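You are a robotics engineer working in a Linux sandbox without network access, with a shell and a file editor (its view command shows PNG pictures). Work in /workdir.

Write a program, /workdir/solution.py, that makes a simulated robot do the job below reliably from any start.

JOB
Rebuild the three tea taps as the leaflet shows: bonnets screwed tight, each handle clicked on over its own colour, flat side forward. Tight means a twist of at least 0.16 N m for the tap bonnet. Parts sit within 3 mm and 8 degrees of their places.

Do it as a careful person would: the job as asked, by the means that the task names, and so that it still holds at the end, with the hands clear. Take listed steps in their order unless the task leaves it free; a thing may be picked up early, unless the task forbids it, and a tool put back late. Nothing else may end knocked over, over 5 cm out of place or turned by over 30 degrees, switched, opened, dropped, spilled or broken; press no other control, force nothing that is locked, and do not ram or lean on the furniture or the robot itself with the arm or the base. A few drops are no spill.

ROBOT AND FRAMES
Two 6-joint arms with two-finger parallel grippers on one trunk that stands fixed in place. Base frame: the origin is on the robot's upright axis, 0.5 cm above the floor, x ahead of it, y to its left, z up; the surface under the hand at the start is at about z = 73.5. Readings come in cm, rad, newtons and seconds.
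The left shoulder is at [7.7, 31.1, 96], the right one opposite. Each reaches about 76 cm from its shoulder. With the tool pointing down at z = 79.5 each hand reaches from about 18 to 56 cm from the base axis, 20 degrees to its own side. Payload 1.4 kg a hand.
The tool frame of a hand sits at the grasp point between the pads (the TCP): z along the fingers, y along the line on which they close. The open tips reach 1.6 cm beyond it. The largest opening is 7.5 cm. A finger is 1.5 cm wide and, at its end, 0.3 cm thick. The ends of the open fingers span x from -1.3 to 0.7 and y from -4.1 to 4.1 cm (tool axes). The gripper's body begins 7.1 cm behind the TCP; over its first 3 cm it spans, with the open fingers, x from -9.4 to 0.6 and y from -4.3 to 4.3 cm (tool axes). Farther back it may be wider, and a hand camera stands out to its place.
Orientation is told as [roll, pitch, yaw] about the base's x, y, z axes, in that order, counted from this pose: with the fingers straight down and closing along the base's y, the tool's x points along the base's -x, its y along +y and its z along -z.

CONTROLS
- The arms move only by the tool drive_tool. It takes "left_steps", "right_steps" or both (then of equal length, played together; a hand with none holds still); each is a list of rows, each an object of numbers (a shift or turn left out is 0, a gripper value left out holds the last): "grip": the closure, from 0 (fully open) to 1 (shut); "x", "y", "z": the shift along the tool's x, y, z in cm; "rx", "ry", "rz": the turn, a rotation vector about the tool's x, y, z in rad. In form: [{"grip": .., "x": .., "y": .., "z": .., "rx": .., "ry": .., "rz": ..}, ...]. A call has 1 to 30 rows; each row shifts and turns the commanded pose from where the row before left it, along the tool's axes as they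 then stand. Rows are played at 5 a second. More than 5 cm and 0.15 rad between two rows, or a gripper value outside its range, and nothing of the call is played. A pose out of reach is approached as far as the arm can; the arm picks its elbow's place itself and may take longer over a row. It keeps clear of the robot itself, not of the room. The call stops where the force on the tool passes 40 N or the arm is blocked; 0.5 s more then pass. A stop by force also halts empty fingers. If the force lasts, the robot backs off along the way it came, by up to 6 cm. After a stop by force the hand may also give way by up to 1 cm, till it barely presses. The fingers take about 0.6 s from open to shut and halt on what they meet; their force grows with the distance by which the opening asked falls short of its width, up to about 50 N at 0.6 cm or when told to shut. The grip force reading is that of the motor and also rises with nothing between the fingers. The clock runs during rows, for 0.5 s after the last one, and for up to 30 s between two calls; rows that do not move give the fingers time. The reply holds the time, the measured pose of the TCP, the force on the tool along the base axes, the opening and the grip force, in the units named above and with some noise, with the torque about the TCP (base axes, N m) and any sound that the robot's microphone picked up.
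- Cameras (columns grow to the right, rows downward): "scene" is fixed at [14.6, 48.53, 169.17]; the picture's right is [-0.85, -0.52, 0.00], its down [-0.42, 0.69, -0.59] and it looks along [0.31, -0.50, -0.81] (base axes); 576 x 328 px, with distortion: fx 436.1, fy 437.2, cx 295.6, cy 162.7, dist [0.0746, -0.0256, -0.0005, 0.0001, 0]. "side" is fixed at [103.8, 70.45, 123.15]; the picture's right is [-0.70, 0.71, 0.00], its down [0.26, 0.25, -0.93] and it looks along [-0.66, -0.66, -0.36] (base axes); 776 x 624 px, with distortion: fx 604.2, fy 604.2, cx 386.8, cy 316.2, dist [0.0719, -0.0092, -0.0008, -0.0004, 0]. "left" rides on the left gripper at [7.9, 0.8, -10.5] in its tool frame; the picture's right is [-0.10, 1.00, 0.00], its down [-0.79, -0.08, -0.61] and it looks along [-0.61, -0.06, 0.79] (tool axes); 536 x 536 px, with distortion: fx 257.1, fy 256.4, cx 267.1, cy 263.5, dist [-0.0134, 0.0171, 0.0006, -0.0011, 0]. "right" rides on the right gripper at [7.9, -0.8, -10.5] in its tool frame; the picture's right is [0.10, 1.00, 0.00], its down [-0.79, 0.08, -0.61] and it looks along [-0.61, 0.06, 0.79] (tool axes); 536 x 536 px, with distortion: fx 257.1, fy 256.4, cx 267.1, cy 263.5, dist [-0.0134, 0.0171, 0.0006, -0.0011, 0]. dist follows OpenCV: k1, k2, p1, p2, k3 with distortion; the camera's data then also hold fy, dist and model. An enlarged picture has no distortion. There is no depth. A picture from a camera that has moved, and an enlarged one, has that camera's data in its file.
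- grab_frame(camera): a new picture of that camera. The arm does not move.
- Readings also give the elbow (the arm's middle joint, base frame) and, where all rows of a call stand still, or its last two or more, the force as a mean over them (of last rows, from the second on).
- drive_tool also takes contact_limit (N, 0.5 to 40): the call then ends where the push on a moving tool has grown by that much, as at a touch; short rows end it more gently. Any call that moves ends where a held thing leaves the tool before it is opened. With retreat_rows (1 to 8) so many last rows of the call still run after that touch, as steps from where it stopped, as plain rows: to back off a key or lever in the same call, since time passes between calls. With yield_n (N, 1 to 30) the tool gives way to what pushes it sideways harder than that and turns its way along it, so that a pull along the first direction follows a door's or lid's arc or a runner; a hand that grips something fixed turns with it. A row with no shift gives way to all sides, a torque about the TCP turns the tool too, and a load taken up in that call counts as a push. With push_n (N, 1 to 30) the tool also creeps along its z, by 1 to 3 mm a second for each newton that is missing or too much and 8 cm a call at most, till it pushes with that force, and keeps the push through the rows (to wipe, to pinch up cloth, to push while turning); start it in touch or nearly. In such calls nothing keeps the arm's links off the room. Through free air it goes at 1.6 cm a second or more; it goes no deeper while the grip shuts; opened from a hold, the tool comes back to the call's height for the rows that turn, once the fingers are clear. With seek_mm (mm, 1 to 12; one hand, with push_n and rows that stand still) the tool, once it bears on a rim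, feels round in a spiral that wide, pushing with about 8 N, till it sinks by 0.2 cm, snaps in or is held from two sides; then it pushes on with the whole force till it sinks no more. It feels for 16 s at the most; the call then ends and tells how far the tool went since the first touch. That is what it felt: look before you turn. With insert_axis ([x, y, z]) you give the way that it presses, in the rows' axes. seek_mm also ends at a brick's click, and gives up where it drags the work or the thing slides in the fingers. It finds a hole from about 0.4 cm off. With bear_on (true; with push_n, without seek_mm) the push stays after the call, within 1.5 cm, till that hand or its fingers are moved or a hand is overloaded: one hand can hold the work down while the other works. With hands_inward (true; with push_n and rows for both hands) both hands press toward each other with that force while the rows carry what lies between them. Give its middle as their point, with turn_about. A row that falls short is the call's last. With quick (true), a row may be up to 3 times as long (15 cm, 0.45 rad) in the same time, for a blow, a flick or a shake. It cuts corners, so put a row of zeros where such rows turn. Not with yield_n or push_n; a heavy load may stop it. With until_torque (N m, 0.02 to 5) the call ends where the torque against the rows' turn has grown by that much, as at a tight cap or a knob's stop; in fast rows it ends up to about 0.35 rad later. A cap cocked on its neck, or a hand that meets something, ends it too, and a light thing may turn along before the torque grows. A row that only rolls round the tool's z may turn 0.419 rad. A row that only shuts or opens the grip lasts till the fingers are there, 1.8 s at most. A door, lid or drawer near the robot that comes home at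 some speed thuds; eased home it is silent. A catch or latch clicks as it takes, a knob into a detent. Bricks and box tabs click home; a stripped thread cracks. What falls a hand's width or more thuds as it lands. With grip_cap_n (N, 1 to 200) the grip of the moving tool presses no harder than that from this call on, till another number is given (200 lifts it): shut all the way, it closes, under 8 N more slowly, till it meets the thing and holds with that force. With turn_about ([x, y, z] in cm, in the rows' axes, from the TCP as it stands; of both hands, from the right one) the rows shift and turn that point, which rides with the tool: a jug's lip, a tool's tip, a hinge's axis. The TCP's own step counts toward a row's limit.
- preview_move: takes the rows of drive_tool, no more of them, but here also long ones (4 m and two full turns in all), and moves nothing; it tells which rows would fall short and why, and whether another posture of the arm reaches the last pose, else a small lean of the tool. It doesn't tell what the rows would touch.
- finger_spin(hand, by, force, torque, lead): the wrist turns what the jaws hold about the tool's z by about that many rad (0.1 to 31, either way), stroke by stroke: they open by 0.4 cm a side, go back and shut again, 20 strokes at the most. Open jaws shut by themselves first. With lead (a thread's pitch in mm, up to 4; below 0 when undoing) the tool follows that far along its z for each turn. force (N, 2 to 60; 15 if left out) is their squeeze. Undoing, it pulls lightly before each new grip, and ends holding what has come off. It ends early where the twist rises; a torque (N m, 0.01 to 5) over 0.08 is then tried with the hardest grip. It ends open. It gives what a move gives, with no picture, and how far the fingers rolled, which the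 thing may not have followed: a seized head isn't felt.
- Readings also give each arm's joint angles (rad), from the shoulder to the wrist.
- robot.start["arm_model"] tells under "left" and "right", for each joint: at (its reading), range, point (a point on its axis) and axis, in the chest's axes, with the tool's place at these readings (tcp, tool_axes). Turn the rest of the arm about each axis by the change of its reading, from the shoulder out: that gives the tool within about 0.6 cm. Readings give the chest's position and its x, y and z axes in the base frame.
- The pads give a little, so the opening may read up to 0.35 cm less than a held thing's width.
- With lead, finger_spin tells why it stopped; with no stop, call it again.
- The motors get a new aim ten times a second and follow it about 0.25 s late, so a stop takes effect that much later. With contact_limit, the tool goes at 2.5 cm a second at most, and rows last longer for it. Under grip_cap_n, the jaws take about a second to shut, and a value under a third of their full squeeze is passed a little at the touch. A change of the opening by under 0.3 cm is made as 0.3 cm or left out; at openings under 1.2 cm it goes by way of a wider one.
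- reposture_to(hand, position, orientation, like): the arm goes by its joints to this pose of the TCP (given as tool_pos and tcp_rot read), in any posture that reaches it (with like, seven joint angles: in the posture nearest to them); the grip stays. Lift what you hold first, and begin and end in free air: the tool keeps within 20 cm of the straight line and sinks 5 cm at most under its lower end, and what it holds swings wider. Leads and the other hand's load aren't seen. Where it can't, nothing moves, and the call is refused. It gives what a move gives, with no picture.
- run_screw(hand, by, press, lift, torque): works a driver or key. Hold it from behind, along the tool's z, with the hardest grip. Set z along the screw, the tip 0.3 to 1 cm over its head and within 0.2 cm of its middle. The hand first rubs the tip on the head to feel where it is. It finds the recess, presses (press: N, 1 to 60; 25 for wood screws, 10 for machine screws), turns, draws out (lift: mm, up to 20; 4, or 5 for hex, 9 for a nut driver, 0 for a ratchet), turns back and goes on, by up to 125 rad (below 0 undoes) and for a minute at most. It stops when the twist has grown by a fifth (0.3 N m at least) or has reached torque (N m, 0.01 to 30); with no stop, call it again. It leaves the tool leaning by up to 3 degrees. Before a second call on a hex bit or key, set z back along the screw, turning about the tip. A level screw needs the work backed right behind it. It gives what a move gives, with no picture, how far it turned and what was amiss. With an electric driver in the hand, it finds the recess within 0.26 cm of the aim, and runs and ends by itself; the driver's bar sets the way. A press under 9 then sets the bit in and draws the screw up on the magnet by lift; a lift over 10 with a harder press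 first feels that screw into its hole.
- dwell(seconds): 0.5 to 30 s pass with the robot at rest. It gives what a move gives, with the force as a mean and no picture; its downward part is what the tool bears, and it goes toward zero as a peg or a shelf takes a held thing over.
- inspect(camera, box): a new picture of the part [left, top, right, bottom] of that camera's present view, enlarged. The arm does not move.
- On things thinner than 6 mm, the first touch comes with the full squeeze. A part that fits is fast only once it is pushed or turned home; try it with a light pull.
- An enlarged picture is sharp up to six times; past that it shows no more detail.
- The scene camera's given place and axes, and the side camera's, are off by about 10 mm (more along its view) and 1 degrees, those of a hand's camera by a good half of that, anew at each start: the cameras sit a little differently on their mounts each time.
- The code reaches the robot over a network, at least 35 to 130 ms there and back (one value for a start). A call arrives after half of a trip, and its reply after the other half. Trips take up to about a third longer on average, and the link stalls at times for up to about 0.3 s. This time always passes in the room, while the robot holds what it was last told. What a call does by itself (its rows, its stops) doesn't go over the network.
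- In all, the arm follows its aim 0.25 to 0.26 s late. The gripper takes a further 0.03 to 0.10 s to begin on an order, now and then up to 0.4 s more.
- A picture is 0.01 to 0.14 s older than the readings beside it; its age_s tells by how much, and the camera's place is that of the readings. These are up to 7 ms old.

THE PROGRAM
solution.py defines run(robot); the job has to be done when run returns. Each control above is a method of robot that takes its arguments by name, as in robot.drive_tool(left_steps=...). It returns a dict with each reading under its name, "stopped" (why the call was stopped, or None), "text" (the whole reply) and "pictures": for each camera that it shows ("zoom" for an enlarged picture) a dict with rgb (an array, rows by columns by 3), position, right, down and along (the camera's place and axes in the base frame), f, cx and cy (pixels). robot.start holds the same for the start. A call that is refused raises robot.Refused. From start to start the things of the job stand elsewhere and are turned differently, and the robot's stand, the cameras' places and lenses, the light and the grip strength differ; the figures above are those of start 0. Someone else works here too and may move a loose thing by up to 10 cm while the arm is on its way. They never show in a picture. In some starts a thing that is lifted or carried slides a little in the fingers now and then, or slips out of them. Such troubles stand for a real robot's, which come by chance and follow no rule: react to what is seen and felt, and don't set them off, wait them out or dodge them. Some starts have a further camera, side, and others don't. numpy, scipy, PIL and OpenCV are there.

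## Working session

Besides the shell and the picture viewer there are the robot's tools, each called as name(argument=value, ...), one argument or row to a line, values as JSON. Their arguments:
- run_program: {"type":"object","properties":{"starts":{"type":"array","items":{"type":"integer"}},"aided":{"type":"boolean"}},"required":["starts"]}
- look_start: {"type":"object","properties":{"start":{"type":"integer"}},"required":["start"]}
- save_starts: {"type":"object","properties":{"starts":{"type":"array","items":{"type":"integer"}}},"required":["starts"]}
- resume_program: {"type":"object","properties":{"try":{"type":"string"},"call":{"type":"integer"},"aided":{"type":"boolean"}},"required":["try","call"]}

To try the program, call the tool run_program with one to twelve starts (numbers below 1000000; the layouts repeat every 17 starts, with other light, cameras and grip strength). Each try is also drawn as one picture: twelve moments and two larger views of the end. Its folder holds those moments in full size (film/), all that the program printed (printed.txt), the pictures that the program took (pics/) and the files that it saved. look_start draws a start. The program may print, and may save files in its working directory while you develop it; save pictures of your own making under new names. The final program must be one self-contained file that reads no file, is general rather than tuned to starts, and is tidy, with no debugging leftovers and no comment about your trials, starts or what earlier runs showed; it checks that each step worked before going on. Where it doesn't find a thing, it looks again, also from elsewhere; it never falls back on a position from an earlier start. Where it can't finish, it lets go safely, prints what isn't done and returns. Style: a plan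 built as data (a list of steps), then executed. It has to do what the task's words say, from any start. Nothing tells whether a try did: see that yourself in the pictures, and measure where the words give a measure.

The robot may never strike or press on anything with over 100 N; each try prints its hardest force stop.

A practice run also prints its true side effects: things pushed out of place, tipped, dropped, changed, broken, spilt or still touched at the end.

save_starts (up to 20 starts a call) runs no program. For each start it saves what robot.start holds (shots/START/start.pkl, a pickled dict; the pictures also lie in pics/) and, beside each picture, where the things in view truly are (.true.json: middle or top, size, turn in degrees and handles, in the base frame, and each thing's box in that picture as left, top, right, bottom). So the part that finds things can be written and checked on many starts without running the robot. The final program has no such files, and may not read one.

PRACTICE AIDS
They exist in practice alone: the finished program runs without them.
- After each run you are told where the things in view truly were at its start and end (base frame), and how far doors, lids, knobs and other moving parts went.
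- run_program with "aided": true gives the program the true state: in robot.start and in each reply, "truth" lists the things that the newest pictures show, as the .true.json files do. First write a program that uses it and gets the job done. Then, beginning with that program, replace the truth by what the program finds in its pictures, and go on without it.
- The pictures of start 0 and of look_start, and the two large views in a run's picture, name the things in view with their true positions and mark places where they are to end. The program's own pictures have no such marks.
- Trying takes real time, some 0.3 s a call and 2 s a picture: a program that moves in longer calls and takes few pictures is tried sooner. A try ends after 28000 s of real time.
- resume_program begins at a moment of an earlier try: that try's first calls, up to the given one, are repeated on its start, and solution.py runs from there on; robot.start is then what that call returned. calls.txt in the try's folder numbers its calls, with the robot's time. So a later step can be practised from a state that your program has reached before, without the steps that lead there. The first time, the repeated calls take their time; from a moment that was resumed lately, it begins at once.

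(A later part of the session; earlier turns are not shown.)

```bash
cd /workdir && cat dev/m7_work.py dev/m9_job.py
```

```text
from m6_hand import *  #dev

# ---------------------------------------------------------------- handling parts

UPRIGHT_TILT = 23 * DEG
TILTS = np.arange(-42, 74, 5) * DEG
SPINS = np.arange(-180, 180, 10) * DEG
TILT_COSTS = 0.4 * (TILTS[:, None] - UPRIGHT_TILT) ** 2
FEELING = ((0, 0), (0, 0), (0.2, 0), (-0.2, 0), (0, 0.2), (0, -0.2), (0.4, 0), (-0.4, 0))
TIGHT_READING = 0.36
HARDEST_PUSH = 30


def grip_on(part, tilt, spin):
    """The tool's pose in the frame of a part that it holds."""
    rotation = tool_rotation(spin, tilt)
    return pose(UP * part.kind.hold - rotation @ PAD, rotation)


def in_tap(tap, z, yaw=0.0):
    return flat_pose(0, TAPS[tap], z, yaw)


def cheapest(costs):
    """Tilt and spin at the least entry of a table of grip costs."""
    row, column = np.unravel_index(costs.argmin(), costs.shape)
    return TILTS[row], SPINS[column]


class Hand(SeeingArm):
    """Takes, fits, screws and presses parts."""

    def take(self, reply):
        super().take(reply)
        for sound in re.findall("snap|pop", str(reply.get("heard"))) if self.held else ():
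            self.held.clicked = sound == "snap"

    def play(self, aims, opening=None, **options):
        super().play(aims, opening, **options)
        if self.held and opening is None:
            if self.stopped:
                self.take(self.robot.dwell(seconds=1))
            if self.opening < 0.7 * self.held.kind.width - 0.2:
                self.lose(self.held, "slipped out of the fingers")

    def lose(self, part, how):
        part.on, part.at, part.tap = None, inv(self.places["stand"]) @ self.where(part), None
        raise Trouble(f"the {part.name} {how}")

    def grip_costs(self, part, at):
        """A table, by tilt and spin, of how awkward each grip is on a part at this pose."""
        usable = abs(np.sin(SPINS)) < (0.01 if part.name == "handle" else 2)
        costs = np.full((len(TILTS), len(SPINS)), np.inf)
        costs[:, usable] = self.costs(at @ [[grip_on(part, t, s) for s in SPINS[usable]] for t in TILTS], part)
        return costs

    def tap_costs(self, part, tap, grips):
        """A table, by grip and the part's yaw, of how awkward it is to put a part in a tap."""
        seats = self.places["stand"] @ [in_tap(tap, part.kind.release, yaw) for yaw in SPINS]
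        askew = 0.5 * wrap(SPINS, np.pi) ** 2 if part.name == "handle" else 0
        return self.costs(seats @ np.array(grips)[:, None], part) + askew

    def must_see(self, name):
        if not self.look(name):
            self.go(raised(self.tool, 3))
            if not (self.look(name) or self.find(name, self.picture())):
                raise Trouble(f"the {name} is not in sight")

    def servo(self, name, goal, point=PAD, within=0.1):
        """Takes the tool to a pose given in the frame of the stand or a board, and checks by looking."""
        for _ in range(3):
            self.settle(self.places[name] @ goal, point, within)
            self.look(name)
            say('   servo miss', carry(self.places[name] @ goal, point) - carry(self.tool, point))  #dev
            if self.misses(self.places[name] @ goal, point) < 1.4 * within:
                break

    def lower(self, goal, force):
        """Sinks to goal in short steps, or till it bears with this force. Gives the height that is left."""
        push = 0
        for _ in range(30):
            left = (self.tool - goal)[2, 3]
            if left < 0.08 or push > force:
                break
            self.follow([raised(goal, max(left - 0.35, 0))], push=push)
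            say('      lower', len(LOG) - 1, push, carry(self.tool, PAD) - carry(goal, PAD), self.force, self.opening)  #dev
            push = push + 1.5 if left - (self.tool - goal)[2, 3] < 0.1 else 0
        if push:
            self.follow([self.tool])
        return (self.tool - goal)[2, 3]

    def see_resting(self, part):
        loose = spread((0.15, 0.15, 0.03), (0.005, 0.005, 0.05), pose(part.middle, part.at[:3, :3].T))
        return self.examine(part, spread((0.05, 0.05, 0.4), (0.03, 0.03, 0.15)) if part.tap else loose, 0.6)

    def see_held(self):
        pads = inv(self.held.at) @ pose(PAD)
        doubt = spread((0.05, 0.05, 0.05), (0.015, 0.06, 0.015), pads) + spread((0, 0, 0.2), 0)
        return self.examine(self.held, doubt, 0.7)

    def come_over(self, part, grip):
        """Brings the open fingers to just above a part and measures where it is."""
        top = corners_of(placed(part.shape, part.at))[:, 2].max() - carry(part.at @ grip, PAD)[2] + 0.8
        self.travel(raised(self.where(part) @ grip, top + 3), part.kind.gape)
        self.must_see(part.on)
        self.servo(part.on, raised(part.at @ grip, top + 0.7), within=0.2)
        if not self.see_resting(part):
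            self.lose(part, "is not where it was")

    def close_on(self, part, grip):
        """Brings the fingers down round a part and shuts them."""
        ground = part.on
        self.go(raised(self.where(part) @ grip, 0.1), step=0.6, learn=0.3)
        self.servo(ground, part.at @ grip)
        self.grip(0, part.kind.squeeze)
        say('   closed', len(LOG) - 1, self.opening, carry(self.tool, PAD) - carry(self.where(part) @ grip, PAD))  #dev
        if abs(self.opening - part.kind.width) > 0.45:
            self.grip(part.kind.gape)
            raise Trouble(f"the fingers missed the {part.name}")

    def take_hold(self, part, grip):
        self.come_over(part, grip)
        self.close_on(part, grip)
        self.look(part.on)
        part.on, part.at = self.side, inv(self.tool) @ self.where(part)
        part.at[1, 3] -= carry(part.at, UP * part.kind.hold)[1]

    def pick(self, part, grip):
        self.take_hold(part, grip)
        part.tap = None
        self.see_held()  #dev
        self.go(raised(self.tool, 3), step=0.5)

    def let_go(self, ground, tap=None):
        """Opens the fingers and lifts them clear of the part."""
        part = self.held
        at = inv(self.places[ground]) @ self.where(part)
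        self.grip(part.kind.gape)
        part.on, part.at, part.tap = ground, at, tap
        self.go(raised(self.tool, 3.5), step=0.7, learn=0.3)

    def put_in(self, tap):
        """Lowers the held part into a tap or over its stem, feeling round if it does not go."""
        part, kind = self.held, self.held.kind
        costs = self.tap_costs(part, tap, [inv(part.at)])
        yaw = SPINS[costs.argmin()]

        def goal(z):
            return in_tap(tap, z, yaw) @ inv(part.at)

        self.travel(self.places["stand"] @ goal(kind.clear + 3))
        self.must_see("stand")
        self.see_held()
        for ahead, aside in FEELING:
            nudge = pose(turn(UP * yaw_of(goal(0))) @ (ahead, aside, 0))
            self.servo("stand", nudge @ goal(kind.clear + 0.45), part.at[:3, 3])
            self.see_held()
            self.settle(self.places["stand"] @ nudge @ goal(kind.clear + 0.35), part.at[:3, 3], 0.14)
            left = self.lower(self.places["stand"] @ nudge @ goal(kind.release), 5)
            say('   LOWERED', part.name, tap, ahead, aside, left)  #dev
            if left < 0.4:
                self.look("stand")
                self.see_held()  #dev
                return self.let_go("stand", tap)
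            self.go(self.places["stand"] @ nudge @ goal(kind.clear + 0.45), step=0.5)
        raise Trouble(f"the {part.name} does not go into the {tap} tap")

    def poke(self, tap, z, tilt, spin, force):
        """Presses down in the middle of a tap with shut fingertips, to this height at most."""
        rotation = tool_rotation(spin, tilt)
        tip = np.array([0.3, 0, 1.6])
        goal = pose(in_tap(tap, z)[:3, 3] - rotation @ tip, rotation)
        self.travel(self.places["stand"] @ raised(goal, 5), 0)
        self.grip(0)
        self.must_see("stand")
        self.servo("stand", raised(goal, 3.2), tip)
        left = self.lower(self.places["stand"] @ goal, force)
        self.go(self.places["stand"] @ raised(goal, 5), step=0.7)
        return left

    def twist_reading(self, axis):
        """The torque (N m) against a clockwise turn about the upright through this point."""
        return (self.torque + np.cross(self.tool[:3, 3] - axis, self.force) / 100)[2]

    def screw_stroke(self, part, span):
        """Turns the gripped bonnet clockwise by up to span. Tells whether it has come tight."""
        axis, first = carry(self.places["stand"], (0, TAPS[part.tap], 0)), self.tool
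        turned, readings = 0.0, [0.0]
        while turned < span - 0.01:
            angles = turned + np.linspace(0, min((5 if readings[-1] > 0.15 else 15) * DEG, span - turned), 4)[1:]
            start, turned = raised(first, (self.tool - first)[2, 3]), angles[-1]
            poses = [about(axis, turn(-UP * angle)) @ start for angle in angles]
            self.follow(poses, push=3, twist=0.15 if readings[-1] > 0.15 else 0)
            readings.append(self.twist_reading(axis))
            say('      tw', len(LOG) - 1, turned / DEG, 'lag', wrap(yaw_of(self.tool) - yaw_of(poses[-1])) / DEG, 'tz', readings[-1], carry(self.tool, PAD) - carry(poses[-1], PAD), self.force, self.opening)  #dev
            if min(readings[-2:]) > TIGHT_READING - 0.1 and readings[-1] > TIGHT_READING:
                return True
            if self.stopped or self.misses(poses[-1], PAD) > 0.7:
                break
        return False

    def screw(self, part, tilt, spin, span):
        """Screws a bonnet down, stroke by stroke."""
        grip = grip_on(part, tilt, spin)
        self.come_over(part, grip)
        for _ in range(14):
            part.at = in_tap(part.tap, part.at[2, 3])
            say('   STROKE', part.at[2, 3])  #dev
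            self.close_on(part, grip)
            first = self.tool
            tight = self.screw_stroke(part, span)
            self.follow([self.tool])
            self.grip(part.kind.gape + 0.4)
            if tight:
                break
            back = np.linspace(wrap(yaw_of(self.tool) - yaw_of(first)), 0, 14)
            self.follow([raised(self.where(part) @ grip_on(part, tilt, spin + angle), 0.2) for angle in back])
            self.see_resting(part)
        self.go(raised(self.tool, 3.5), step=0.7)
        return tight

    def straighten(self, part, grip):
        """Turns a handle on its stem till its flat side is forward, and presses till it clicks."""
        self.take_hold(part, grip)
        for _ in range(3):
            self.see_held()
            at = inv(self.places["stand"]) @ self.where(part)
            askew = wrap(yaw_of(at), np.pi)
            goal = self.places["stand"] @ in_tap(part.tap, at[2, 3], yaw_of(at) - askew) @ inv(part.at)
            say('   askew', askew / DEG, lean_of(at) / DEG, at[:3, 3])  #dev
            if abs(askew) < 2 * DEG and lean_of(at) < 2 * DEG:
                break
            self.go(goal, step=0.3, push=1)
            self.look("stand")
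        for push in range(6, HARDEST_PUSH + 1, 2):
            if part.clicked or (goal - self.tool)[2, 3] > 0.9:
                break
            self.follow([raised(goal, (self.tool - goal)[2, 3])], push=push)
            say('      push', len(LOG) - 1, push, carry(self.tool, PAD) - carry(goal, PAD), self.force, self.opening)  #dev
        self.follow([raised(goal, (self.tool - goal)[2, 3])], push=3)
        self.follow([self.tool])
        self.look("stand")
        self.see_held()
        self.let_go("stand", part.tap)

    def back_off(self):
        """Frees the hand after a step that did not work."""
        self.follow([self.tool])
        if not self.held:
            self.grip(max(self.opening, 3.0))
        self.go(raised(self.tool, np.clip(TABLE_HEIGHT + 24 - self.tool[2, 3], 0, 5)), step=0.7)

    def park(self):
        if self.tool[0, 3] > 32 or self.tool[1, 3] * self.outward < 30:
            self.stand_at(30, 33, 97, 0, 20)
from m7_work import *  #dev

# ---------------------------------------------------------------- the job

Step = namedtuple("Step", "action part tap")
PLAN = [
    Step("survey", None, None),
    *(Step(action, "plug", tap) for tap in reversed(TAPS) for action in ("fit", "seat")),
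    *(Step("fit", "stem", tap) for tap in reversed(TAPS)),
    *(Step("fit", "spring", tap) for tap in reversed(TAPS)),
    *(Step(action, "bonnet", tap) for tap in TAPS for action in ("fit", "tighten")),
    *(Step(action, "handle", tap) for tap in TAPS for action in ("fit", "click")),
]
ATTEMPTS = 4
CALIBRATION_POSES = ((32, 25, 96, 0, -5), (34, 30, 92, 0, -15), (30, 20, 94, -20, -10))
SURVEY_POSES = ((34, 18, 98, 0, 25), (38, 26, 100, 0, 20), (36, 8, 100, -10, 20), (42, 20, 96, 0, 20), (30, 30, 102, 0, 15))


class Job:
    def __init__(self, robot):
        self.robot = robot
        self.parts = [Part(name, kind.board, pose((kind.column, y, BOARD_TOP[kind.board])))
                      for name, kind in KINDS.items() for y in BOARD_ROWS]
        self.hands = [Hand(robot, side, self.parts) for side in ("left", "right")]

    def use(self, hand):
        for other in self.hands:
            if other is not hand:
                other.park()
        return hand

    def easiest(self, costs_of):
        """The hand, tilt and spin with the least cost; the other hand makes room."""
        costs, hand = min(((costs_of(hand) + TILT_COSTS, hand) for hand in self.hands), key=lambda pair: pair[0].min())
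        if not np.isfinite(costs.min()):
            raise Trouble("no hand reaches it")
        say('   EASIEST', hand.side, np.array(cheapest(costs)) / DEG, costs.min())  #dev
        return self.use(hand), *cheapest(costs)

    def part_in(self, name, tap):
        return next((part for part in self.parts if (part.name, part.tap) == (name, tap)), None)

    def survey(self, *_):
        """Finds the cameras' mounts, the stand, the boards and the handles' colours."""
        for hand, board in zip(self.hands, BOARD_TOP):
            for spot in CALIBRATION_POSES:
                hand.stand_at(*spot, FULL_OPENING)
                if hand.calibrate():
                    break
            else:
                raise Trouble(f"the {hand.side} camera does not show its fingers")
            missing = [board, "stand"]
            for spot in SURVEY_POSES:
                self.use(hand).stand_at(*spot, 0)
                view = hand.picture()
                missing = [name for name in missing if not hand.find(name, view)]
                if not missing:
                    break
            else:
                raise Trouble(f"the {missing[0]} is not found")
        for hand, other in itertools.permutations(self.hands):
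            for name, at in list(other.places.items()):
                hand.places.setdefault(name, hand.places["stand"] @ inv(other.places["stand"]) @ at)
        self.read_colours(self.hands[1])
        dev_scene(self)  #dev

    def read_colours(self, hand):
        handles = [part for part in self.parts if part.name == "handle"]
        spots = [(0, y, z) for y in (-0.7, 0, 0.7) for z in np.linspace(1, 6, 8)]
        seen = hand.colours(np.vstack([carry(hand.where(part), spots) for part in handles]))
        seen = np.median(seen.reshape(len(handles), -1, 3), axis=1)
        order = max(itertools.permutations(TAPS), key=lambda order: (unit(seen) * unit([TINTS[c] for c in order])).sum())
        say('colours', order, seen.ravel())  #dev
        for part, colour in zip(handles, order):
            part.colour = colour

    def fetch(self, name, tap):
        """Takes up the spare part that is easiest to bring to a tap."""
        spares = [part for part in self.parts if part.name == name and not part.tap and part.colour in ("any", tap)]
        spares = [part for part in spares if part.on or dev_lost(self, part)]  #dev
        if not spares: raise Trouble('no spare')  #dev
        options = []
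        for hand in self.hands:
            putting = hand.tap_costs(spares[0], tap, [grip_on(spares[0], tilt, 0) for tilt in TILTS]).min(1)
            options += [(hand.grip_costs(part, hand.where(part)) + 1.5 * putting[:, None] + TILT_COSTS, hand, part)
                        for part in spares]
        costs, hand, part = min(options, key=lambda option: option[0].min())
        if not np.isfinite(costs.min()):
            raise Trouble(f"no hand can bring a {name} to the {tap} tap")
        say('   FETCH', hand.side, self.parts.index(part), np.array(cheapest(costs)) / DEG, costs.min())  #dev
        self.use(hand).pick(part, grip_on(part, *cheapest(costs)))
        return hand

    def fit(self, name, tap):
        """Brings a part to its tap."""
        hand = next((hand for hand in self.hands if hand.held), None) or self.fetch(name, tap)
        part = hand.held
        hand.put_in(tap)
        hand.look("stand")
        part.at = in_tap(tap, part.at[2, 3], yaw_of(part.at))
        seen = hand.see_resting(part)
        say('   NOW', seen, part.at[:3, 3], lean_of(part.at) / DEG, yaw_of(part.at) / DEG)  #dev
        if name == "plug":
            say('   tint', hand.colours(carry(hand.places['stand'], [(0, TAPS[tap], 9.5), (0, TAPS[tap], 10.5)])).ravel())  #dev
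            if not seen:
                part.at = in_tap(tap, part.kind.seat)
        elif not seen:
            hand.lose(part, f"did not stay in the {tap} tap")

    def seat(self, name, tap):
        """Pushes a plug that stands proud down into its tap."""
        part = self.part_in(name, tap)
        if part.at[2, 3] > part.kind.seat + 0.3:
            hand, tilt, spin = self.easiest(lambda hand: hand.grip_costs(part, hand.places["stand"] @ in_tap(tap, 9)))
            left = hand.poke(tap, part.kind.seat + 2, tilt, spin, 14)
            say('   POKED', left)  #dev
            if left > 0.5:
                raise Trouble(f"the plug sticks in the {tap} tap")
        part.at = in_tap(tap, part.kind.seat)

    def tighten(self, name, tap):
        part, count = self.part_in(name, tap), 10
        part.at = in_tap(tap, part.at[2, 3])

        def stroke_costs(hand):
            costs = hand.grip_costs(part, hand.where(part))
            return np.max([np.roll(costs, k, axis=1) for k in range(count)], axis=0)

        hand, tilt, spin = self.easiest(stroke_costs)
        tight = hand.screw(part, tilt, spin, np.ptp(SPINS[:count]))
        hand.look("stand")
        hand.see_resting(part)
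        say('   TIGHT', tight, part.at[:3, 3], lean_of(part.at) / DEG)  #dev
        if not tight or part.at[2, 3] > part.kind.seat + 0.35:
            raise Trouble(f"the bonnet of the {tap} tap is not tight")

    def click(self, name, tap):
        part = self.part_in(name, tap)
        straight = part.at @ flat_pose(0, 0, 0, -wrap(yaw_of(part.at), np.pi))
        hand, tilt, spin = self.easiest(
            lambda hand: sum(hand.grip_costs(part, hand.places["stand"] @ at) for at in (part.at, straight)))
        hand.straighten(part, grip_on(part, tilt, spin))
        hand.look("stand")
        hand.see_resting(part)
        say('   CLICKED', part.clicked, part.at[:3, 3], lean_of(part.at) / DEG, yaw_of(part.at) / DEG)  #dev
        if not part.clicked or abs(wrap(yaw_of(part.at), np.pi)) > 5 * DEG:
            raise Trouble(f"the {tap} handle is not clicked on straight")

    def carry_out(self, step):
        """Tries a step a few times. Gives what went wrong, or None."""
        for attempt in range(ATTEMPTS):
            note_step(self, step, attempt)  #dev
            try:
                for hand in self.hands if attempt else ():
                    hand.back_off()
                return getattr(self, step.action)(step.part, step.tap)
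            except (Trouble, self.robot.Refused) as trouble:
                problem = str(trouble)
                say('TROUBLE', len(LOG) - 1, problem)  #dev
        return problem


def run(robot):
    job, undone = Job(robot), []
    for step in PLAN:
        if dev_skip(job, step): continue  #dev
        if any(failed.tap in (None, step.tap) for failed in undone) or any(hand.held for hand in job.hands):
            undone.append(step)
        elif problem := job.carry_out(step):
            print(problem)
            undone.append(step)
    for hand in job.hands:
        hand.back_off()
        hand.park()
    print("Not done:", len(undone))
```

```bash
cd /workdir && cat dev/devlog.py dev/build.py dev/brief.py dev/v.py dev/offl.py dev/util.py dev/sub.py; ls runs; ls runs/011*
```

```text
import pickle as _pk, time as _tm
np.set_printoptions(precision=2, suppress=True, linewidth=200)
LOG = []
SNAPS = {}
RESUME = None
def say(*a):
    open('out.txt', 'a').write(' '.join('%.2f' % x if isinstance(x, (float, np.floating)) else str(x) for x in a) + '\n')
class Budget(BaseException): pass
def note_move(arm, reply):
    if not hasattr(arm, 'aim'): return
    if len(LOG) > 2800: raise Budget()
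    r = {a: b for a, b in reply.items() if a not in ('pictures', 'text')}
    LOG.append(dict(kind='move', side=arm.side, aim=arm.aim, read=arm.posture, skew=arm.skew, q=arm.angles, sag=arm.sag, r=r))
    if r.get('heard') or r['stopped']: say('   !!', len(LOG) - 1, r['time'], r['stopped'], r.get('heard'))
def _pack(reply):
    p = dict(list(reply['pictures'].values())[0]); p['rgb'] = cv2.imencode('.jpg', np.asarray(p['rgb']), [cv2.IMWRITE_JPEG_QUALITY, 95, cv2.IMWRITE_JPEG_SAMPLING_FACTOR, cv2.IMWRITE_JPEG_SAMPLING_FACTOR_444])[1]
    return p
def note_pic(arm, reply, **k):
    LOG.append(dict(kind='pic', side=arm.side, pic=_pack(reply), read=arm.posture, skew=arm.skew, w=arm.opening, truth=reply.get('truth'), **k))
def save_log():
    _pk.dump(LOG, open('log.pkl', 'wb')); _pk.dump(SNAPS, open('snaps.pkl', 'wb'))
    say('END calls', len(LOG), 'cpu', _tm.process_time())
def note_fit(what, fit):
    next(e for e in LOG[::-1] if e['kind'] == 'pic')['fits'].append((what, fit.pose, fit.support))
def true_near(part, at):
    T = [t for t in next(e for e in LOG[::-1] if e['kind'] == 'pic')['truth'] or [] if part.name in t['name']]
    if not T: return ''
    c = carry(at, part.middle); t = min(T, key=lambda t: norm(c - t['centre']))
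    return 'TRUE %s tilt %s yaw %s d %s' % (t['centre'], t['tilt'], t['yaw'], (c - t['centre']).round(1))
def note_step(job, step, attempt):
    say('STEP', PLAN.index(step), 'call', len(LOG), *step, 'attempt', attempt)
    SNAPS[len(LOG)] = _pk.dumps((PLAN.index(step), [{**vars(p), "kind": 0} for p in job.parts], [{k: v for k, v in vars(h).items() if k not in ('robot', 'parts', 'wide', 'chain')} for h in job.hands],
        {k: ({c: {**p, 'rgb': np.shape(p['rgb'])} for c, p in v.items()} if k == 'pictures' else v) for k, v in job.robot.start.items()}))
def dev_skip(job, step):
    global RESUME
    if not RESUME: return False
    if PLAN.index(step) < RESUME[0]: return True
    for p, d in zip(job.parts, RESUME[1]): vars(p).update({**d, 'kind': p.kind})
    for h, d in zip(job.hands, RESUME[2]): vars(h).update(d)
    RESUME = None
def dev_scene(job):
    for h in job.hands: h.park(); h.stand_at(16, 54, 100, 65, 0)
    for cam in ('scene', 'side'):
        if cam not in job.robot.start['pictures']: continue
        v = View(job.robot.start['pictures'][cam])
        for y in (-30, 0, 30):
            px = v.project(carry(inv(v.stated), [(x, y + d, 74) for x in (30, 72) for d in (-17, 17)]))
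            r = job.robot.inspect(camera=cam, box=[int(e) for e in (*np.maximum(px.min(0), 0), *np.minimum(px.max(0), v.size))])
            LOG.append(dict(kind='scene', cam=cam, y=y, pic=_pack(r), truth=r.get('truth'), places=dict(job.hands[0].places), parts=[(p.name, p.on, p.at, p.colour) for p in job.parts]))
    say('SCENE', len(LOG) - 1)
    for h in job.hands: h.stand_at(30, 33, 97, 0, 20)
def dev_lost(job, part):
    if not getattr(part, 'noted', 0):
        part.noted = 1; say('LOST', part.name, part.at[:3, 3]); dev_scene(job)
        for h in job.hands:
            for spot in ((38, 26, 96, 0, 10), (36, 6, 96, -10, 10)):
                h.stand_at(*spot, 0); h.look('stand')
            h.park()
    return False
"""python3 dev/build.py [final | dev | experiment.py] [RUN CALL]: joins the modules into solution.py (with RUN CALL: for resume_program)"""
import sys,glob,re,pickle,base64
D='/workdir/dev/';mode=sys.argv[1] if len(sys.argv)>1 else 'dev'
out=[]
for f in sorted(glob.glob(D+'m[0-9]*.py')):
    L=[l for l in open(f).read().split('\n') if not re.match(r'from m\d\w* import \*',l)]
    if mode=='final': L=[l for l in L if not l.endswith('#dev')]
    out.append('\n'.join(L).strip('\n'))
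    if mode!='final' and f.endswith('m1_geom.py'): out.append(open(D+'devlog.py').read())
if mode not in('final','dev'): out.append(open(D+mode).read())
if len(sys.argv)>2:
    s=pickle.load(open(f'/workdir/runs/{sys.argv[2]}/snaps.pkl','rb'))[int(sys.argv[3])]
    out.append('import base64\nRESUME=_pk.loads(base64.b64decode(%r))'%base64.b64encode(s))
if mode!='final': out.append('''_run=run
class _Proxy:
    def __init__(s,r,start): s._r=r;s.start=start
    def __getattr__(s,k): return getattr(s._r,k)
def run(robot):
    import traceback
    if RESUME:
        st=RESUME[3]
        for p in st['pictures'].values(): p['rgb']=np.zeros(p['rgb'],np.uint8)
        robot=_Proxy(robot,st)
    try: _run(robot)
    except (Exception,Budget): say(traceback.format_exc());print(traceback.format_exc()[-600:])
    finally: save_log()''')
open('/workdir/solution.py','w').write('\n\n\n'.join(out)+'\n')
compile(open('/workdir/solution.py').read(),'solution.py','exec')
"""brief.py RUN... : one line per step"""
import sys,re,glob
only=[a[1:] for a in sys.argv[1:] if a[0]=='+']
for pat in [a for a in sys.argv[1:] if a[0]!='+']:
  for d in sorted(glob.glob(f'/workdir/runs/{pat}')):
    print('==',d.split('/')[-1]);line=''
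    def flush():
        if line and (not only or any(o in line for o in only)): print(re.sub(r'\[ ','[',re.sub(' +',' ',line)).replace(' 0.',' .').replace('e0.','e.').replace('-0.','-.').replace('[0.','[.'))
    for l in open(d+'/out.txt'):
        w=l.replace(' board','').split()
        if not w: continue
        if w[0]=='STEP': flush();line=f'{w[3]} {w[4]} {w[5]} {w[6]}'+(f' #{w[8]}' if w[8]!='0' else '')+':'
        elif w[0]=='tw': line+=' %d'%round(100*float(w[6]))
        elif w[0]=='STROKE': line+=' |'+w[1]+':'
        elif w[0]=='push': line+=' p'+w[2]
        elif w[0]=='wig': line+=' w'+w[2]
        elif w[0]=='look' and float(w[3])<.45: line+=f' LOOK{w[1]}={w[3]}'
        elif w[0]=='examine': m=re.search(r' (\d\.\d\d) (\d+) moved',l);line+=' e'+m.group(1)
        elif w[0]=='!!': line+=' !!'+' '.join(w[3:])[:70].replace('None','')
        elif w[0].isupper() or w[0] in('askew','Traceback'): line+=' '+l.strip().replace(' True','')
    flush()
"""v.py run idx... [-h H] [-c cols] [-n]: pictures of a log with their fits"""
import sys;sys.path.insert(0,'/workdir/dev')
from util import *
from m4_vision import *
def mkparts(e):
    P=[]
    for n,on,at,c in e['parts']:
        p=Part(n,on,at);p.colour=c;P.append(p)
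    return P
def draw(e,plain=False):
    v=view(e);im=v.rgb.copy();tool=e['read']@e['skew'];cam=tool@e['mount'];P=mkparts(e)
    H=placed(hand_shape(round(e['w'],1)),tool)
    for what,at,sup in ([] if plain else e['fits']):
        sh=P[what].shape if isinstance(what,int) else FIXTURE_SHAPES[what]+[s for p in P if p.on==what for s in placed(p.shape,p.at)]
        overlay(v,sh,at,cam,H,im=im,spacing=7)
    if not plain: overlay(v,hand_shape(e['w']),tool,cam,col=(255,255,0),im=im,spacing=9)
    return im
if __name__=='__main__':
    a=sys.argv[1:];o={}
    for k in('-h','-c'):
        if k in a: i=a.index(k);o[k]=int(a[i+1]);del a[i:i+2]
    plain='-n' in a;a=[x for x in a if x!='-n']
    ims=[];lab=[]
    for x in a:
        if '_' in x: L=log(x);continue
        i=int(x)
        while L[i]['kind']!='pic': i+=1
        ims.append(draw(L[i],plain));lab.append(i)
    show(ims,cols=o.get('-c',4),labels=lab,h=o.get('-h',360))
import sys;sys.path.insert(0,'/workdir/dev')
from v import *
def sight_of(e,but):
    P=mkparts(e);tool=e['read']@e['skew'];o=placed(hand_shape(round(e['w'],1)),tool)
    fr={**e['places'],e['side']:tool}
    for n,at in e['places'].items():
        if n!=but: o+=placed(FIXTURE_SHAPES[n],at)
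    for k,p in enumerate(P):
        if k!=but and p.on in fr and p.on!=but: o+=placed(p.shape,fr[p.on]@p.at)
    return Sight(view(e),tool@e['mount'],o),P,fr
def exams(pat):
    for d in sorted(glob.glob('/workdir/runs/'+pat)):
        L=log(d.split('/')[-1])
        for i,e in enumerate(L):
            if e['kind']=='pic' and e['fits'] and isinstance(e['fits'][0][0],int): yield d.split('/')[-1],i,e,e['fits'][0][0]
import pickle,numpy as np,cv2,glob,sys,os
sys.path.insert(0,'/workdir')
from PIL import Image
np.set_printoptions(precision=3,suppress=True,linewidth=200)
def pics(d): return [e for e in pickle.load(open(f'/workdir/runs/{d}/log.pkl','rb')) if e['kind']=='pic']
def show(ims,out='a',cols=3,labels=None,flip=True,h=None):
    L=[]
    for k,i in enumerate(ims):
        i=np.ascontiguousarray(i[::-1,::-1] if flip else i).copy()
        if h: i=cv2.resize(i,(int(i.shape[1]*h/i.shape[0]),h),interpolation=cv2.INTER_AREA if h<i.shape[0] else cv2.INTER_CUBIC)
        if labels is not None:
            cv2.putText(i,str(labels[k]),(4,16),0,.5,(0,0,0),3);cv2.putText(i,str(labels[k]),(4,16),0,.5,(255,255,0),1)
        L.append(i)
    W=max(i.shape[1] for i in L);H=max(i.shape[0] for i in L);cols=min(cols,len(L));M=np.zeros((H*((len(L)+cols-1)//cols),W*cols,3),np.uint8)
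    for k,i in enumerate(L): M[k//cols*H:k//cols*H+i.shape[0],k%cols*W:k%cols*W+i.shape[1]]=i
    Image.fromarray(M).save(f'/workdir/tmp/{out}.png')
def overlay(view,shape,at,cam,others=(),col=(0,255,0),k=1,im=None,spacing=4):
    from m4_vision import Trace,Sight
    if im is None: im=cv2.resize(view.rgb,None,fx=k,fy=k,interpolation=cv2.INTER_CUBIC)
    t=Trace(shape,at,Sight(view,cam,others),spacing)
    for p in t.pixels: cv2.circle(im,tuple((((p+.5)*k-.5)*16).astype(int).tolist()),10,col,-1,cv2.LINE_AA,4)
    return im
def undist(p):
    K=np.array([[p['f'],0,p['cx']-.3],[0,p.get('fy',p['f']),p['cy']-.3],[0,0,1]]);K2=K.copy();K2[1,1]=p['f']
    return {**p,'rgb':cv2.undistort(p['rgb'],K,np.array(p['dist'],float),None,K2)}
def plot(series,out='a',W=1400,H=170):
    ims=[]
    for S in series:
        im=np.full((H,W,3),255,np.uint8);lo=min(np.min(s) for s in S);hi=max(np.max(s) for s in S)+1e-9
        Y=lambda s:H-8-(np.array(s)-lo)/(hi-lo)*(H-16)
        cv2.line(im,(0,int(Y(0))),(W,int(Y(0))),(200,200,200));cv2.line(im,(0,H-1),(W,H-1),(0,0,0))
        for s,c in zip(S,[(0,0,255),(255,0,0),(0,160,0),(0,0,0)]):
            p=np.c_[np.linspace(50,W-5,len(s)),Y(s)].astype(np.int32);cv2.polylines(im,[p],False,c,1,cv2.LINE_AA)
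            for q in p: cv2.circle(im,tuple(q.tolist()),2,c,-1)
        cv2.putText(im,'%.3g'%hi,(0,14),0,.4,(0,0,0));cv2.putText(im,'%.3g'%lo,(0,H-6),0,.4,(0,0,0));ims.append(im)
    Image.fromarray(np.vstack(ims)).save(f'/workdir/tmp/{out}.png')
def log(d):
    L=pickle.load(open(glob.glob(f'/workdir/runs/{d}')[0]+'/log.pkl','rb'))
    return L
def rgb(e):
    r=e['pic']['rgb'];return r if r.ndim==3 else cv2.imdecode(r,1)
def view(e):
    from m4_vision import View
    return View({**e['pic'],'rgb':rgb(e)})
def scatter(sets,out='a',S=400,cols=3):
    ims=[]
    for pts,lim in sets:
        im=np.full((S,S,3),255,np.uint8);cv2.line(im,(0,S//2),(S,S//2),(180,)*3);cv2.line(im,(S//2,0),(S//2,S),(180,)*3);cv2.line(im,(0,S),(S,0),(220,)*3);cv2.rectangle(im,(0,0),(S-1,S-1),(0,0,0))
        for P,c in zip(pts,[(0,0,255),(255,0,0),(0,160,0),(0,0,0)]):
            for x,y in P: cv2.circle(im,(int(S/2+x/lim*S/2),int(S/2-y/lim*S/2)),2,c,-1)
        cv2.putText(im,'+-%g'%lim,(3,14),0,.4,(0,0,0));ims.append(im)
    show(ims,out,cols,flip=False)
def sub(f,a,b,n=1):
    f='/workdir/dev/'+f;s=open(f).read();assert a in s,(f,a);open(f,'w').write(s.replace(a,b,n))
002_start0
003_start11
004_start4
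005_start0
006_start0
006_start17
006_start34
007_start0
007_start13
008_start0
008_start11
008_start3
009_start0
010_start0
010_start17
010_start34
011_start0
011_start1
011_start12
011_start15
011_start3
011_start34
runs/011_start0:
calls.txt
film
film.png
log.pkl
out.txt
pics
printed.txt
snaps.pkl
solution.py

runs/011_start1:
calls.txt
film
film.png
log.pkl
out.txt
pics
printed.txt
snaps.pkl
solution.py

runs/011_start12:
calls.txt
film
film.png
log.pkl
out.txt
pics
printed.txt
snaps.pkl
solution.py

runs/011_start15:
calls.txt
film
film.png
log.pkl
out.txt
pics
printed.txt
snaps.pkl
solution.py

runs/011_start3:
calls.txt
film
film.png
log.pkl
out.txt
pics
printed.txt
snaps.pkl
solution.py

runs/011_start34:
calls.txt
film
film.png
log.pkl
out.txt
pics
printed.txt
snaps.pkl
solution.py
```

```bash
cd /workdir && python3 dev/brief.py '011_start[13]' | cut -c1-420; cat runs/011_start1/printed.txt | tail -30
```

```text
== 011_start1
0 survey None None: SCENE 19
22 fit plug green: FETCH right 2 [33. 70.] .47 e.55 e.36 e.40 e.43 LOWERED plug green 0 0 .28 e.41 e.52 NOW [-.02 -9.49 9.2 ] .39 -39.93
64 seat plug green: EASIEST right [23. 20.] .04 POKED 1.55 TROUBLE 96 the plug sticks in the green tap
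97 seat plug green #1: EASIEST right [23. 20.] .04 POKED 1.23 TROUBLE 134 the plug sticks in the green tap
135 seat plug green #2: EASIEST right [23. 20.] .04 POKED .78 TROUBLE 180 the plug sticks in the green tap
181 seat plug green #3: EASIEST right [23. 20.] .04 POKED .60 TROUBLE 220 the plug sticks in the green tap
221 fit plug yellow: FETCH left 0 [33. .] .61 e.63 e.36 e.39 e.40 LOWERED plug yellow 0 0 .34 e.42 e.62 NOW [-. -.01 9.24] .48 -39.96
261 seat plug yellow: EASIEST right [23. 30.] .10 POKED 1.40 TROUBLE 306 the plug sticks in the yellow tap
307 seat plug yellow #1: EASIEST right [23. 30.] .09 POKED .98 TROUBLE 347 the plug sticks in the yellow tap
348 seat plug yellow #2: EASIEST right [23. 30.] .09 POKED .37
392 fit plug red: FETCH left 1 [28. -10.] .33 e.65 e.39 e.42 e.41 LOWERED plug red 0 0 .21 e.43 e.61 NOW [.02 9.56 9.25] .47 -19.93
430 seat plug red: EASIEST left [28. -30.] .15 POKED 1.70 TROUBLE 467 the plug sticks in the red tap
468 seat plug red #1: EASIEST left [28. -30.] .15 POKED 1.52 TROUBLE 497 the plug sticks in the red tap
498 seat plug red #2: EASIEST left [28. -30.] .15 POKED 1.49 TROUBLE 535 the plug sticks in the red tap
536 seat plug red #3: EASIEST left [28. -30.] .15 POKED 1.39 TROUBLE 569 the plug sticks in the red tap
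570 fit stem yellow: FETCH left 3 [38. .] .37 e.77 e.79 e.68 e.69 LOWERED stem yellow 0 0 .38 e.65 e.70 NOW [-.04 .05 9.47] .34 -39.99
610 fit spring yellow: FETCH left 6 [38. .] .37 e.53 e.48 e.49 e.50 LOWERED spring yellow 0 0 .26 e.42 e.38 NOW [.08 .05 9.61] 2.35 -30.26
656 fit bonnet yellow: FETCH right 9 [23. 40.] .25 e.57 e.57 e.46 e.46 LOWERED bonnet yellow 0 0 .12 e.47 e.45 NOW [-.04 -.02 9.43] .27 -9.99
701 tighten bonnet yellow: EASIEST right [28. 80.] .19 e.51 |9.50: 6 14 9 3 8 6 e.53 |9.33: 12 9 6 -2 5 7 e.55 |9.25: 5 8 5 4 9 e.54 |9.15: 9 7 9 7 9 10 e.52 |9.11: 8 9 5 7 6 9 e.52 |9.02: 8 12 13 12 13 10 e.52 |8.96: 8 8 10 10 9 11 e.54 |8.87: 12 10 12 13 7 23 e.51 |8.83: 30 36 50 e.49 TIGHT [-.01 -.03 8.82] .46
852 fit handle yellow: FETCH right 14 [28. .] .27 e.69 e.56 e.55 e.53 LOWERED handle yellow 0 0 .02 e.56 e.66 NOW [.06 .04 11.93] .16 20.76
889 click handle yellow: EASIEST right [33. .] .28 e.62 e.55 askew 21.58 2.63 [.42 .24 11.63] e.62 askew -.62 2.87 [.03 .05 11.99] e.65 askew -.61 .54 [.03 .02 11.95] p6 p8 p10 p12 p14 !! snap p16 e.62 e.69 CLICKED [-. -.03 11.81] .40 -.27 END calls 927 cpu 71.99
== 011_start3
0 survey None None: SCENE 18
21 fit plug green: FETCH left 0 [33. 30.] .61 e.58 e.36 e.41 e.37 LOWERED plug green 0 0 .37 e.38 e.65 NOW [-.01 -9.53 9.25] .60 -79.98
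67 seat plug green: EASIEST right [23. 30.] .11 POKED 1.26 TROUBLE 103 the plug sticks in the green tap
104 seat plug green #1: EASIEST right [23. 30.] .11 POKED 1.28 TROUBLE 141 the plug sticks in the green tap
142 seat plug green #2: EASIEST right [23. 30.] .11 POKED .72 TROUBLE 189 the plug sticks in the green tap
190 seat plug green #3: EASIEST right [23. 30.] .11 POKED .84 TROUBLE 226 the plug sticks in the green tap
227 fit plug yellow: FETCH left 1 [23. .] .28 e.59 e.39 e.35 e.45 LOWERED plug yellow 0 0 .25 e.42 e.60 NOW [.01 .08 9.25] .24 -40.19
269 seat plug yellow: EASIEST left [28. -40.] .13 POKED 1.62 TROUBLE 308 the plug sticks in the yellow tap
309 seat plug yellow #1: EASIEST left [28. -40.] .13 POKED 1.61 TROUBLE 349 the plug sticks in the yellow tap
350 seat plug yellow #2: EASIEST left [28. -40.] .13 POKED 1.35 TROUBLE 394 the plug sticks in the yellow tap
395 seat plug yellow #3: EASIEST left [28. -40.] .13 POKED 1.29 TROUBLE 424 the plug sticks in the yellow tap
425 fit plug red: FETCH left 2 [13. -10.] .12 e.62 e.39 e.33 e.38 LOWERED plug red 0 0 .17 e.36 e.55 NOW [-.04 9.51 9.23] 1.12 -10.05
461 seat plug red: EASIEST left [23. -30.] .06 POKED 1.62 TROUBLE 493 the plug sticks in the red tap
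494 seat plug red #1: EASIEST left [23. -30.] .06 POKED 1.52 TROUBLE 524 the plug sticks in the red tap
525 seat plug red #2: EASIEST left [23. -30.] .06 !!stopped in row 1 (left hand): the force on the tool passed its limit a POKED 1.34 TROUBLE 564 the plug sticks in the red tap
565 seat plug red #3: EASIEST left [23. -30.] .06 POKED .69 TROUBLE 602 the plug sticks in the red tap END calls 610 cpu 38.50
the plug sticks in the green tap
the plug sticks in the red tap
Not done: 14
```

View /workdir/runs/011_start1/film.png

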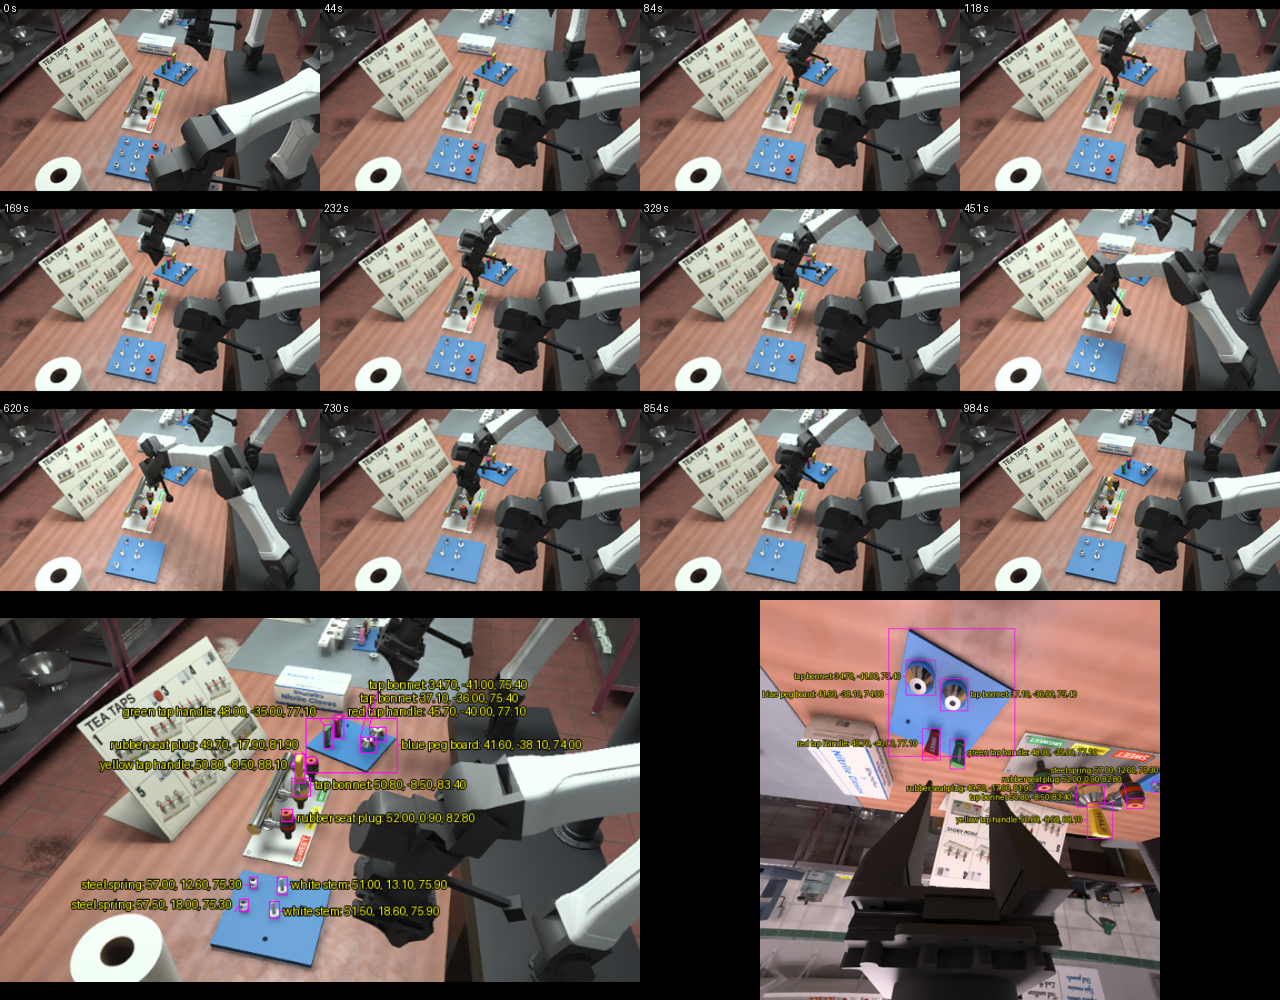

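```bash
cd /workdir && sed -n '/^STEP 1 /,/^STEP 2 /p' runs/011_start1/out.txt | cut -c1-220; grep -h closed runs/011_*/out.txt | awk '{print $3}' | sort -n | uniq -c | tr '\n' ';'; OMP_NUM_THREADS=1 python3 dev/v.py 011_start1 28 36 41 57 62 -h 420 -c 3 -n
```

```text
STEP 1 call 22 fit plug green attempt 0
   FETCH right 2 [33. 70.] 0.47
   look 23 drain board 0.64 499 shift [2.72 0.11 0.45] [0.09 3.15 0.79]
   look 26 drain board 0.60 518 shift [-0.47 -0.43  0.35] [ 0.28 -0.15 -0.13]
   servo miss [-0.52 -0.4   0.47]
   look 28 drain board 0.60 510 shift [ 0.04  0.14 -0.12] [ 0.04 -0.03 -0.  ]
   servo miss [-0.11  0.09 -0.05]
   examine 29 plug drain board 0.55 265 moved [-0.02 -0.02  0.01] [ 0.03 -0.03 -0.  ] TRUE [45.0, 13.7, 75.3] tilt 0 yaw -95.0 d [ 0.8 -0.3 -0.1]
   look 34 drain board 0.58 484 shift [ 0.05  0.01 -0.06] [-0.03  0.12 -0.03]
   servo miss [-0.03  0.03 -0.14]
   closed 37 2.03 [-0.05 -0.13 -0.13]
   look 38 drain board 0.60 431 shift [0.04 0.04 0.02] [-0.03  0.1   0.03]
   examine 39 plug right 0.36 166 moved [-0.04  0.03 -0.01] [0.14 0.35 0.05] TRUE [45.0, 13.7, 75.3] tilt 0 yaw -95.0 d [ 0.9 -0.2 -0.2]
   look 42 stand 0.66 644 shift [-0.03 -0.52 -0.21] [-1.19  0.19  0.32]
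   examine 43 plug right 0.40 210 moved [-0.02 -0.01  0.  ] [-0.38  0.    0.  ] TRUE [49.6, -17.5, 87.1] tilt 1 yaw -137.0 d [ 0.6 -0.1 -1. ]
   look 47 stand 0.65 665 shift [-0.05  0.04  0.03] [0.01 0.1  0.09]
   servo miss [-0.02 -0.02  0.13]
   examine 48 plug right 0.43 208 moved [-0.01 -0.01  0.  ] [-0.13 -0.01 -0.  ] TRUE [49.6, -18.0, 84.2] tilt 0 yaw -137.0 d [ 0.6 -0.1 -1. ]
      lower 49 0 [0.16 0.09 0.88] [-1.4 -0.1 -0.1] 2.03
      lower 50 0 [-0.06  0.04  0.38] [0.9 0.7 0. ] 2.03
      lower 51 0 [-0.02  0.09  0.29] [-1.6 -0.4  3.4] 2.03
      lower 52 0 [-0.02  0.07  0.29] [-1.5 -0.3  4.8] 2.03
      lower 53 1.50 [-0.04  0.07  0.27] [-1.2  0.5  6. ] 2.03
      lower 54 3.00 [-0.05  0.06  0.27] [-0.8 -0.3  7.9] 2.03
      lower 55 4.50 [-0.06  0.06  0.25] [-1.3 -0.9 10.2] 2.03
   LOWERED plug green 0 0 0.28
   look 57 stand 0.64 671 shift [ 0.    0.02 -0.01] [-0.05  0.04 -0.04]
   examine 58 plug right 0.41 134 moved [ 0.03 -0.01 -0.01] [-0.24  0.04 -0.03] TRUE [49.6, -17.9, 83.3] tilt 0 yaw -137.0 d [ 0.6 -0.1 -1. ]
   look 61 stand 0.66 680 shift [-0.    0.01  0.01] [ 0.08 -0.06  0.18]
   examine 62 plug stand 0.52 216 moved [-0.03  0.01  0.05] [ 0.12 -0.37  0.  ] TRUE [49.6, -17.9, 83.3] tilt 0 yaw -137.0 d [ 0.6 -0.1 -0.9]
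   NOW True [-0.02 -9.49  9.2 ] 0.39 -39.93
   tint [ 0.59 -0.2  -0.39  0.57 -0.2  -0.37]
STEP 2 call 64 seat plug green attempt 0
      1 0.66;      1 0.67;      1 0.69;      1 0.70;      1 0.72;      2 1.46;      2 1.47;      2 1.49;      1 2.02;      2 2.03;      2 2.04;      2 2.06;      1 2.09;      1 2.10;      4 2.11;      2 2.12;      2 2.13;      1 2.14;      2 2.75;      4 2.76;      3 2.77;      1 2.78;      4 4.00;     10 4.01;      6 4.02;      4 4.03;      2 4.05;      2 4.06;      1 4.07;      7 4.08;     11 4.10;      2 4.12;      1 4.13;
```

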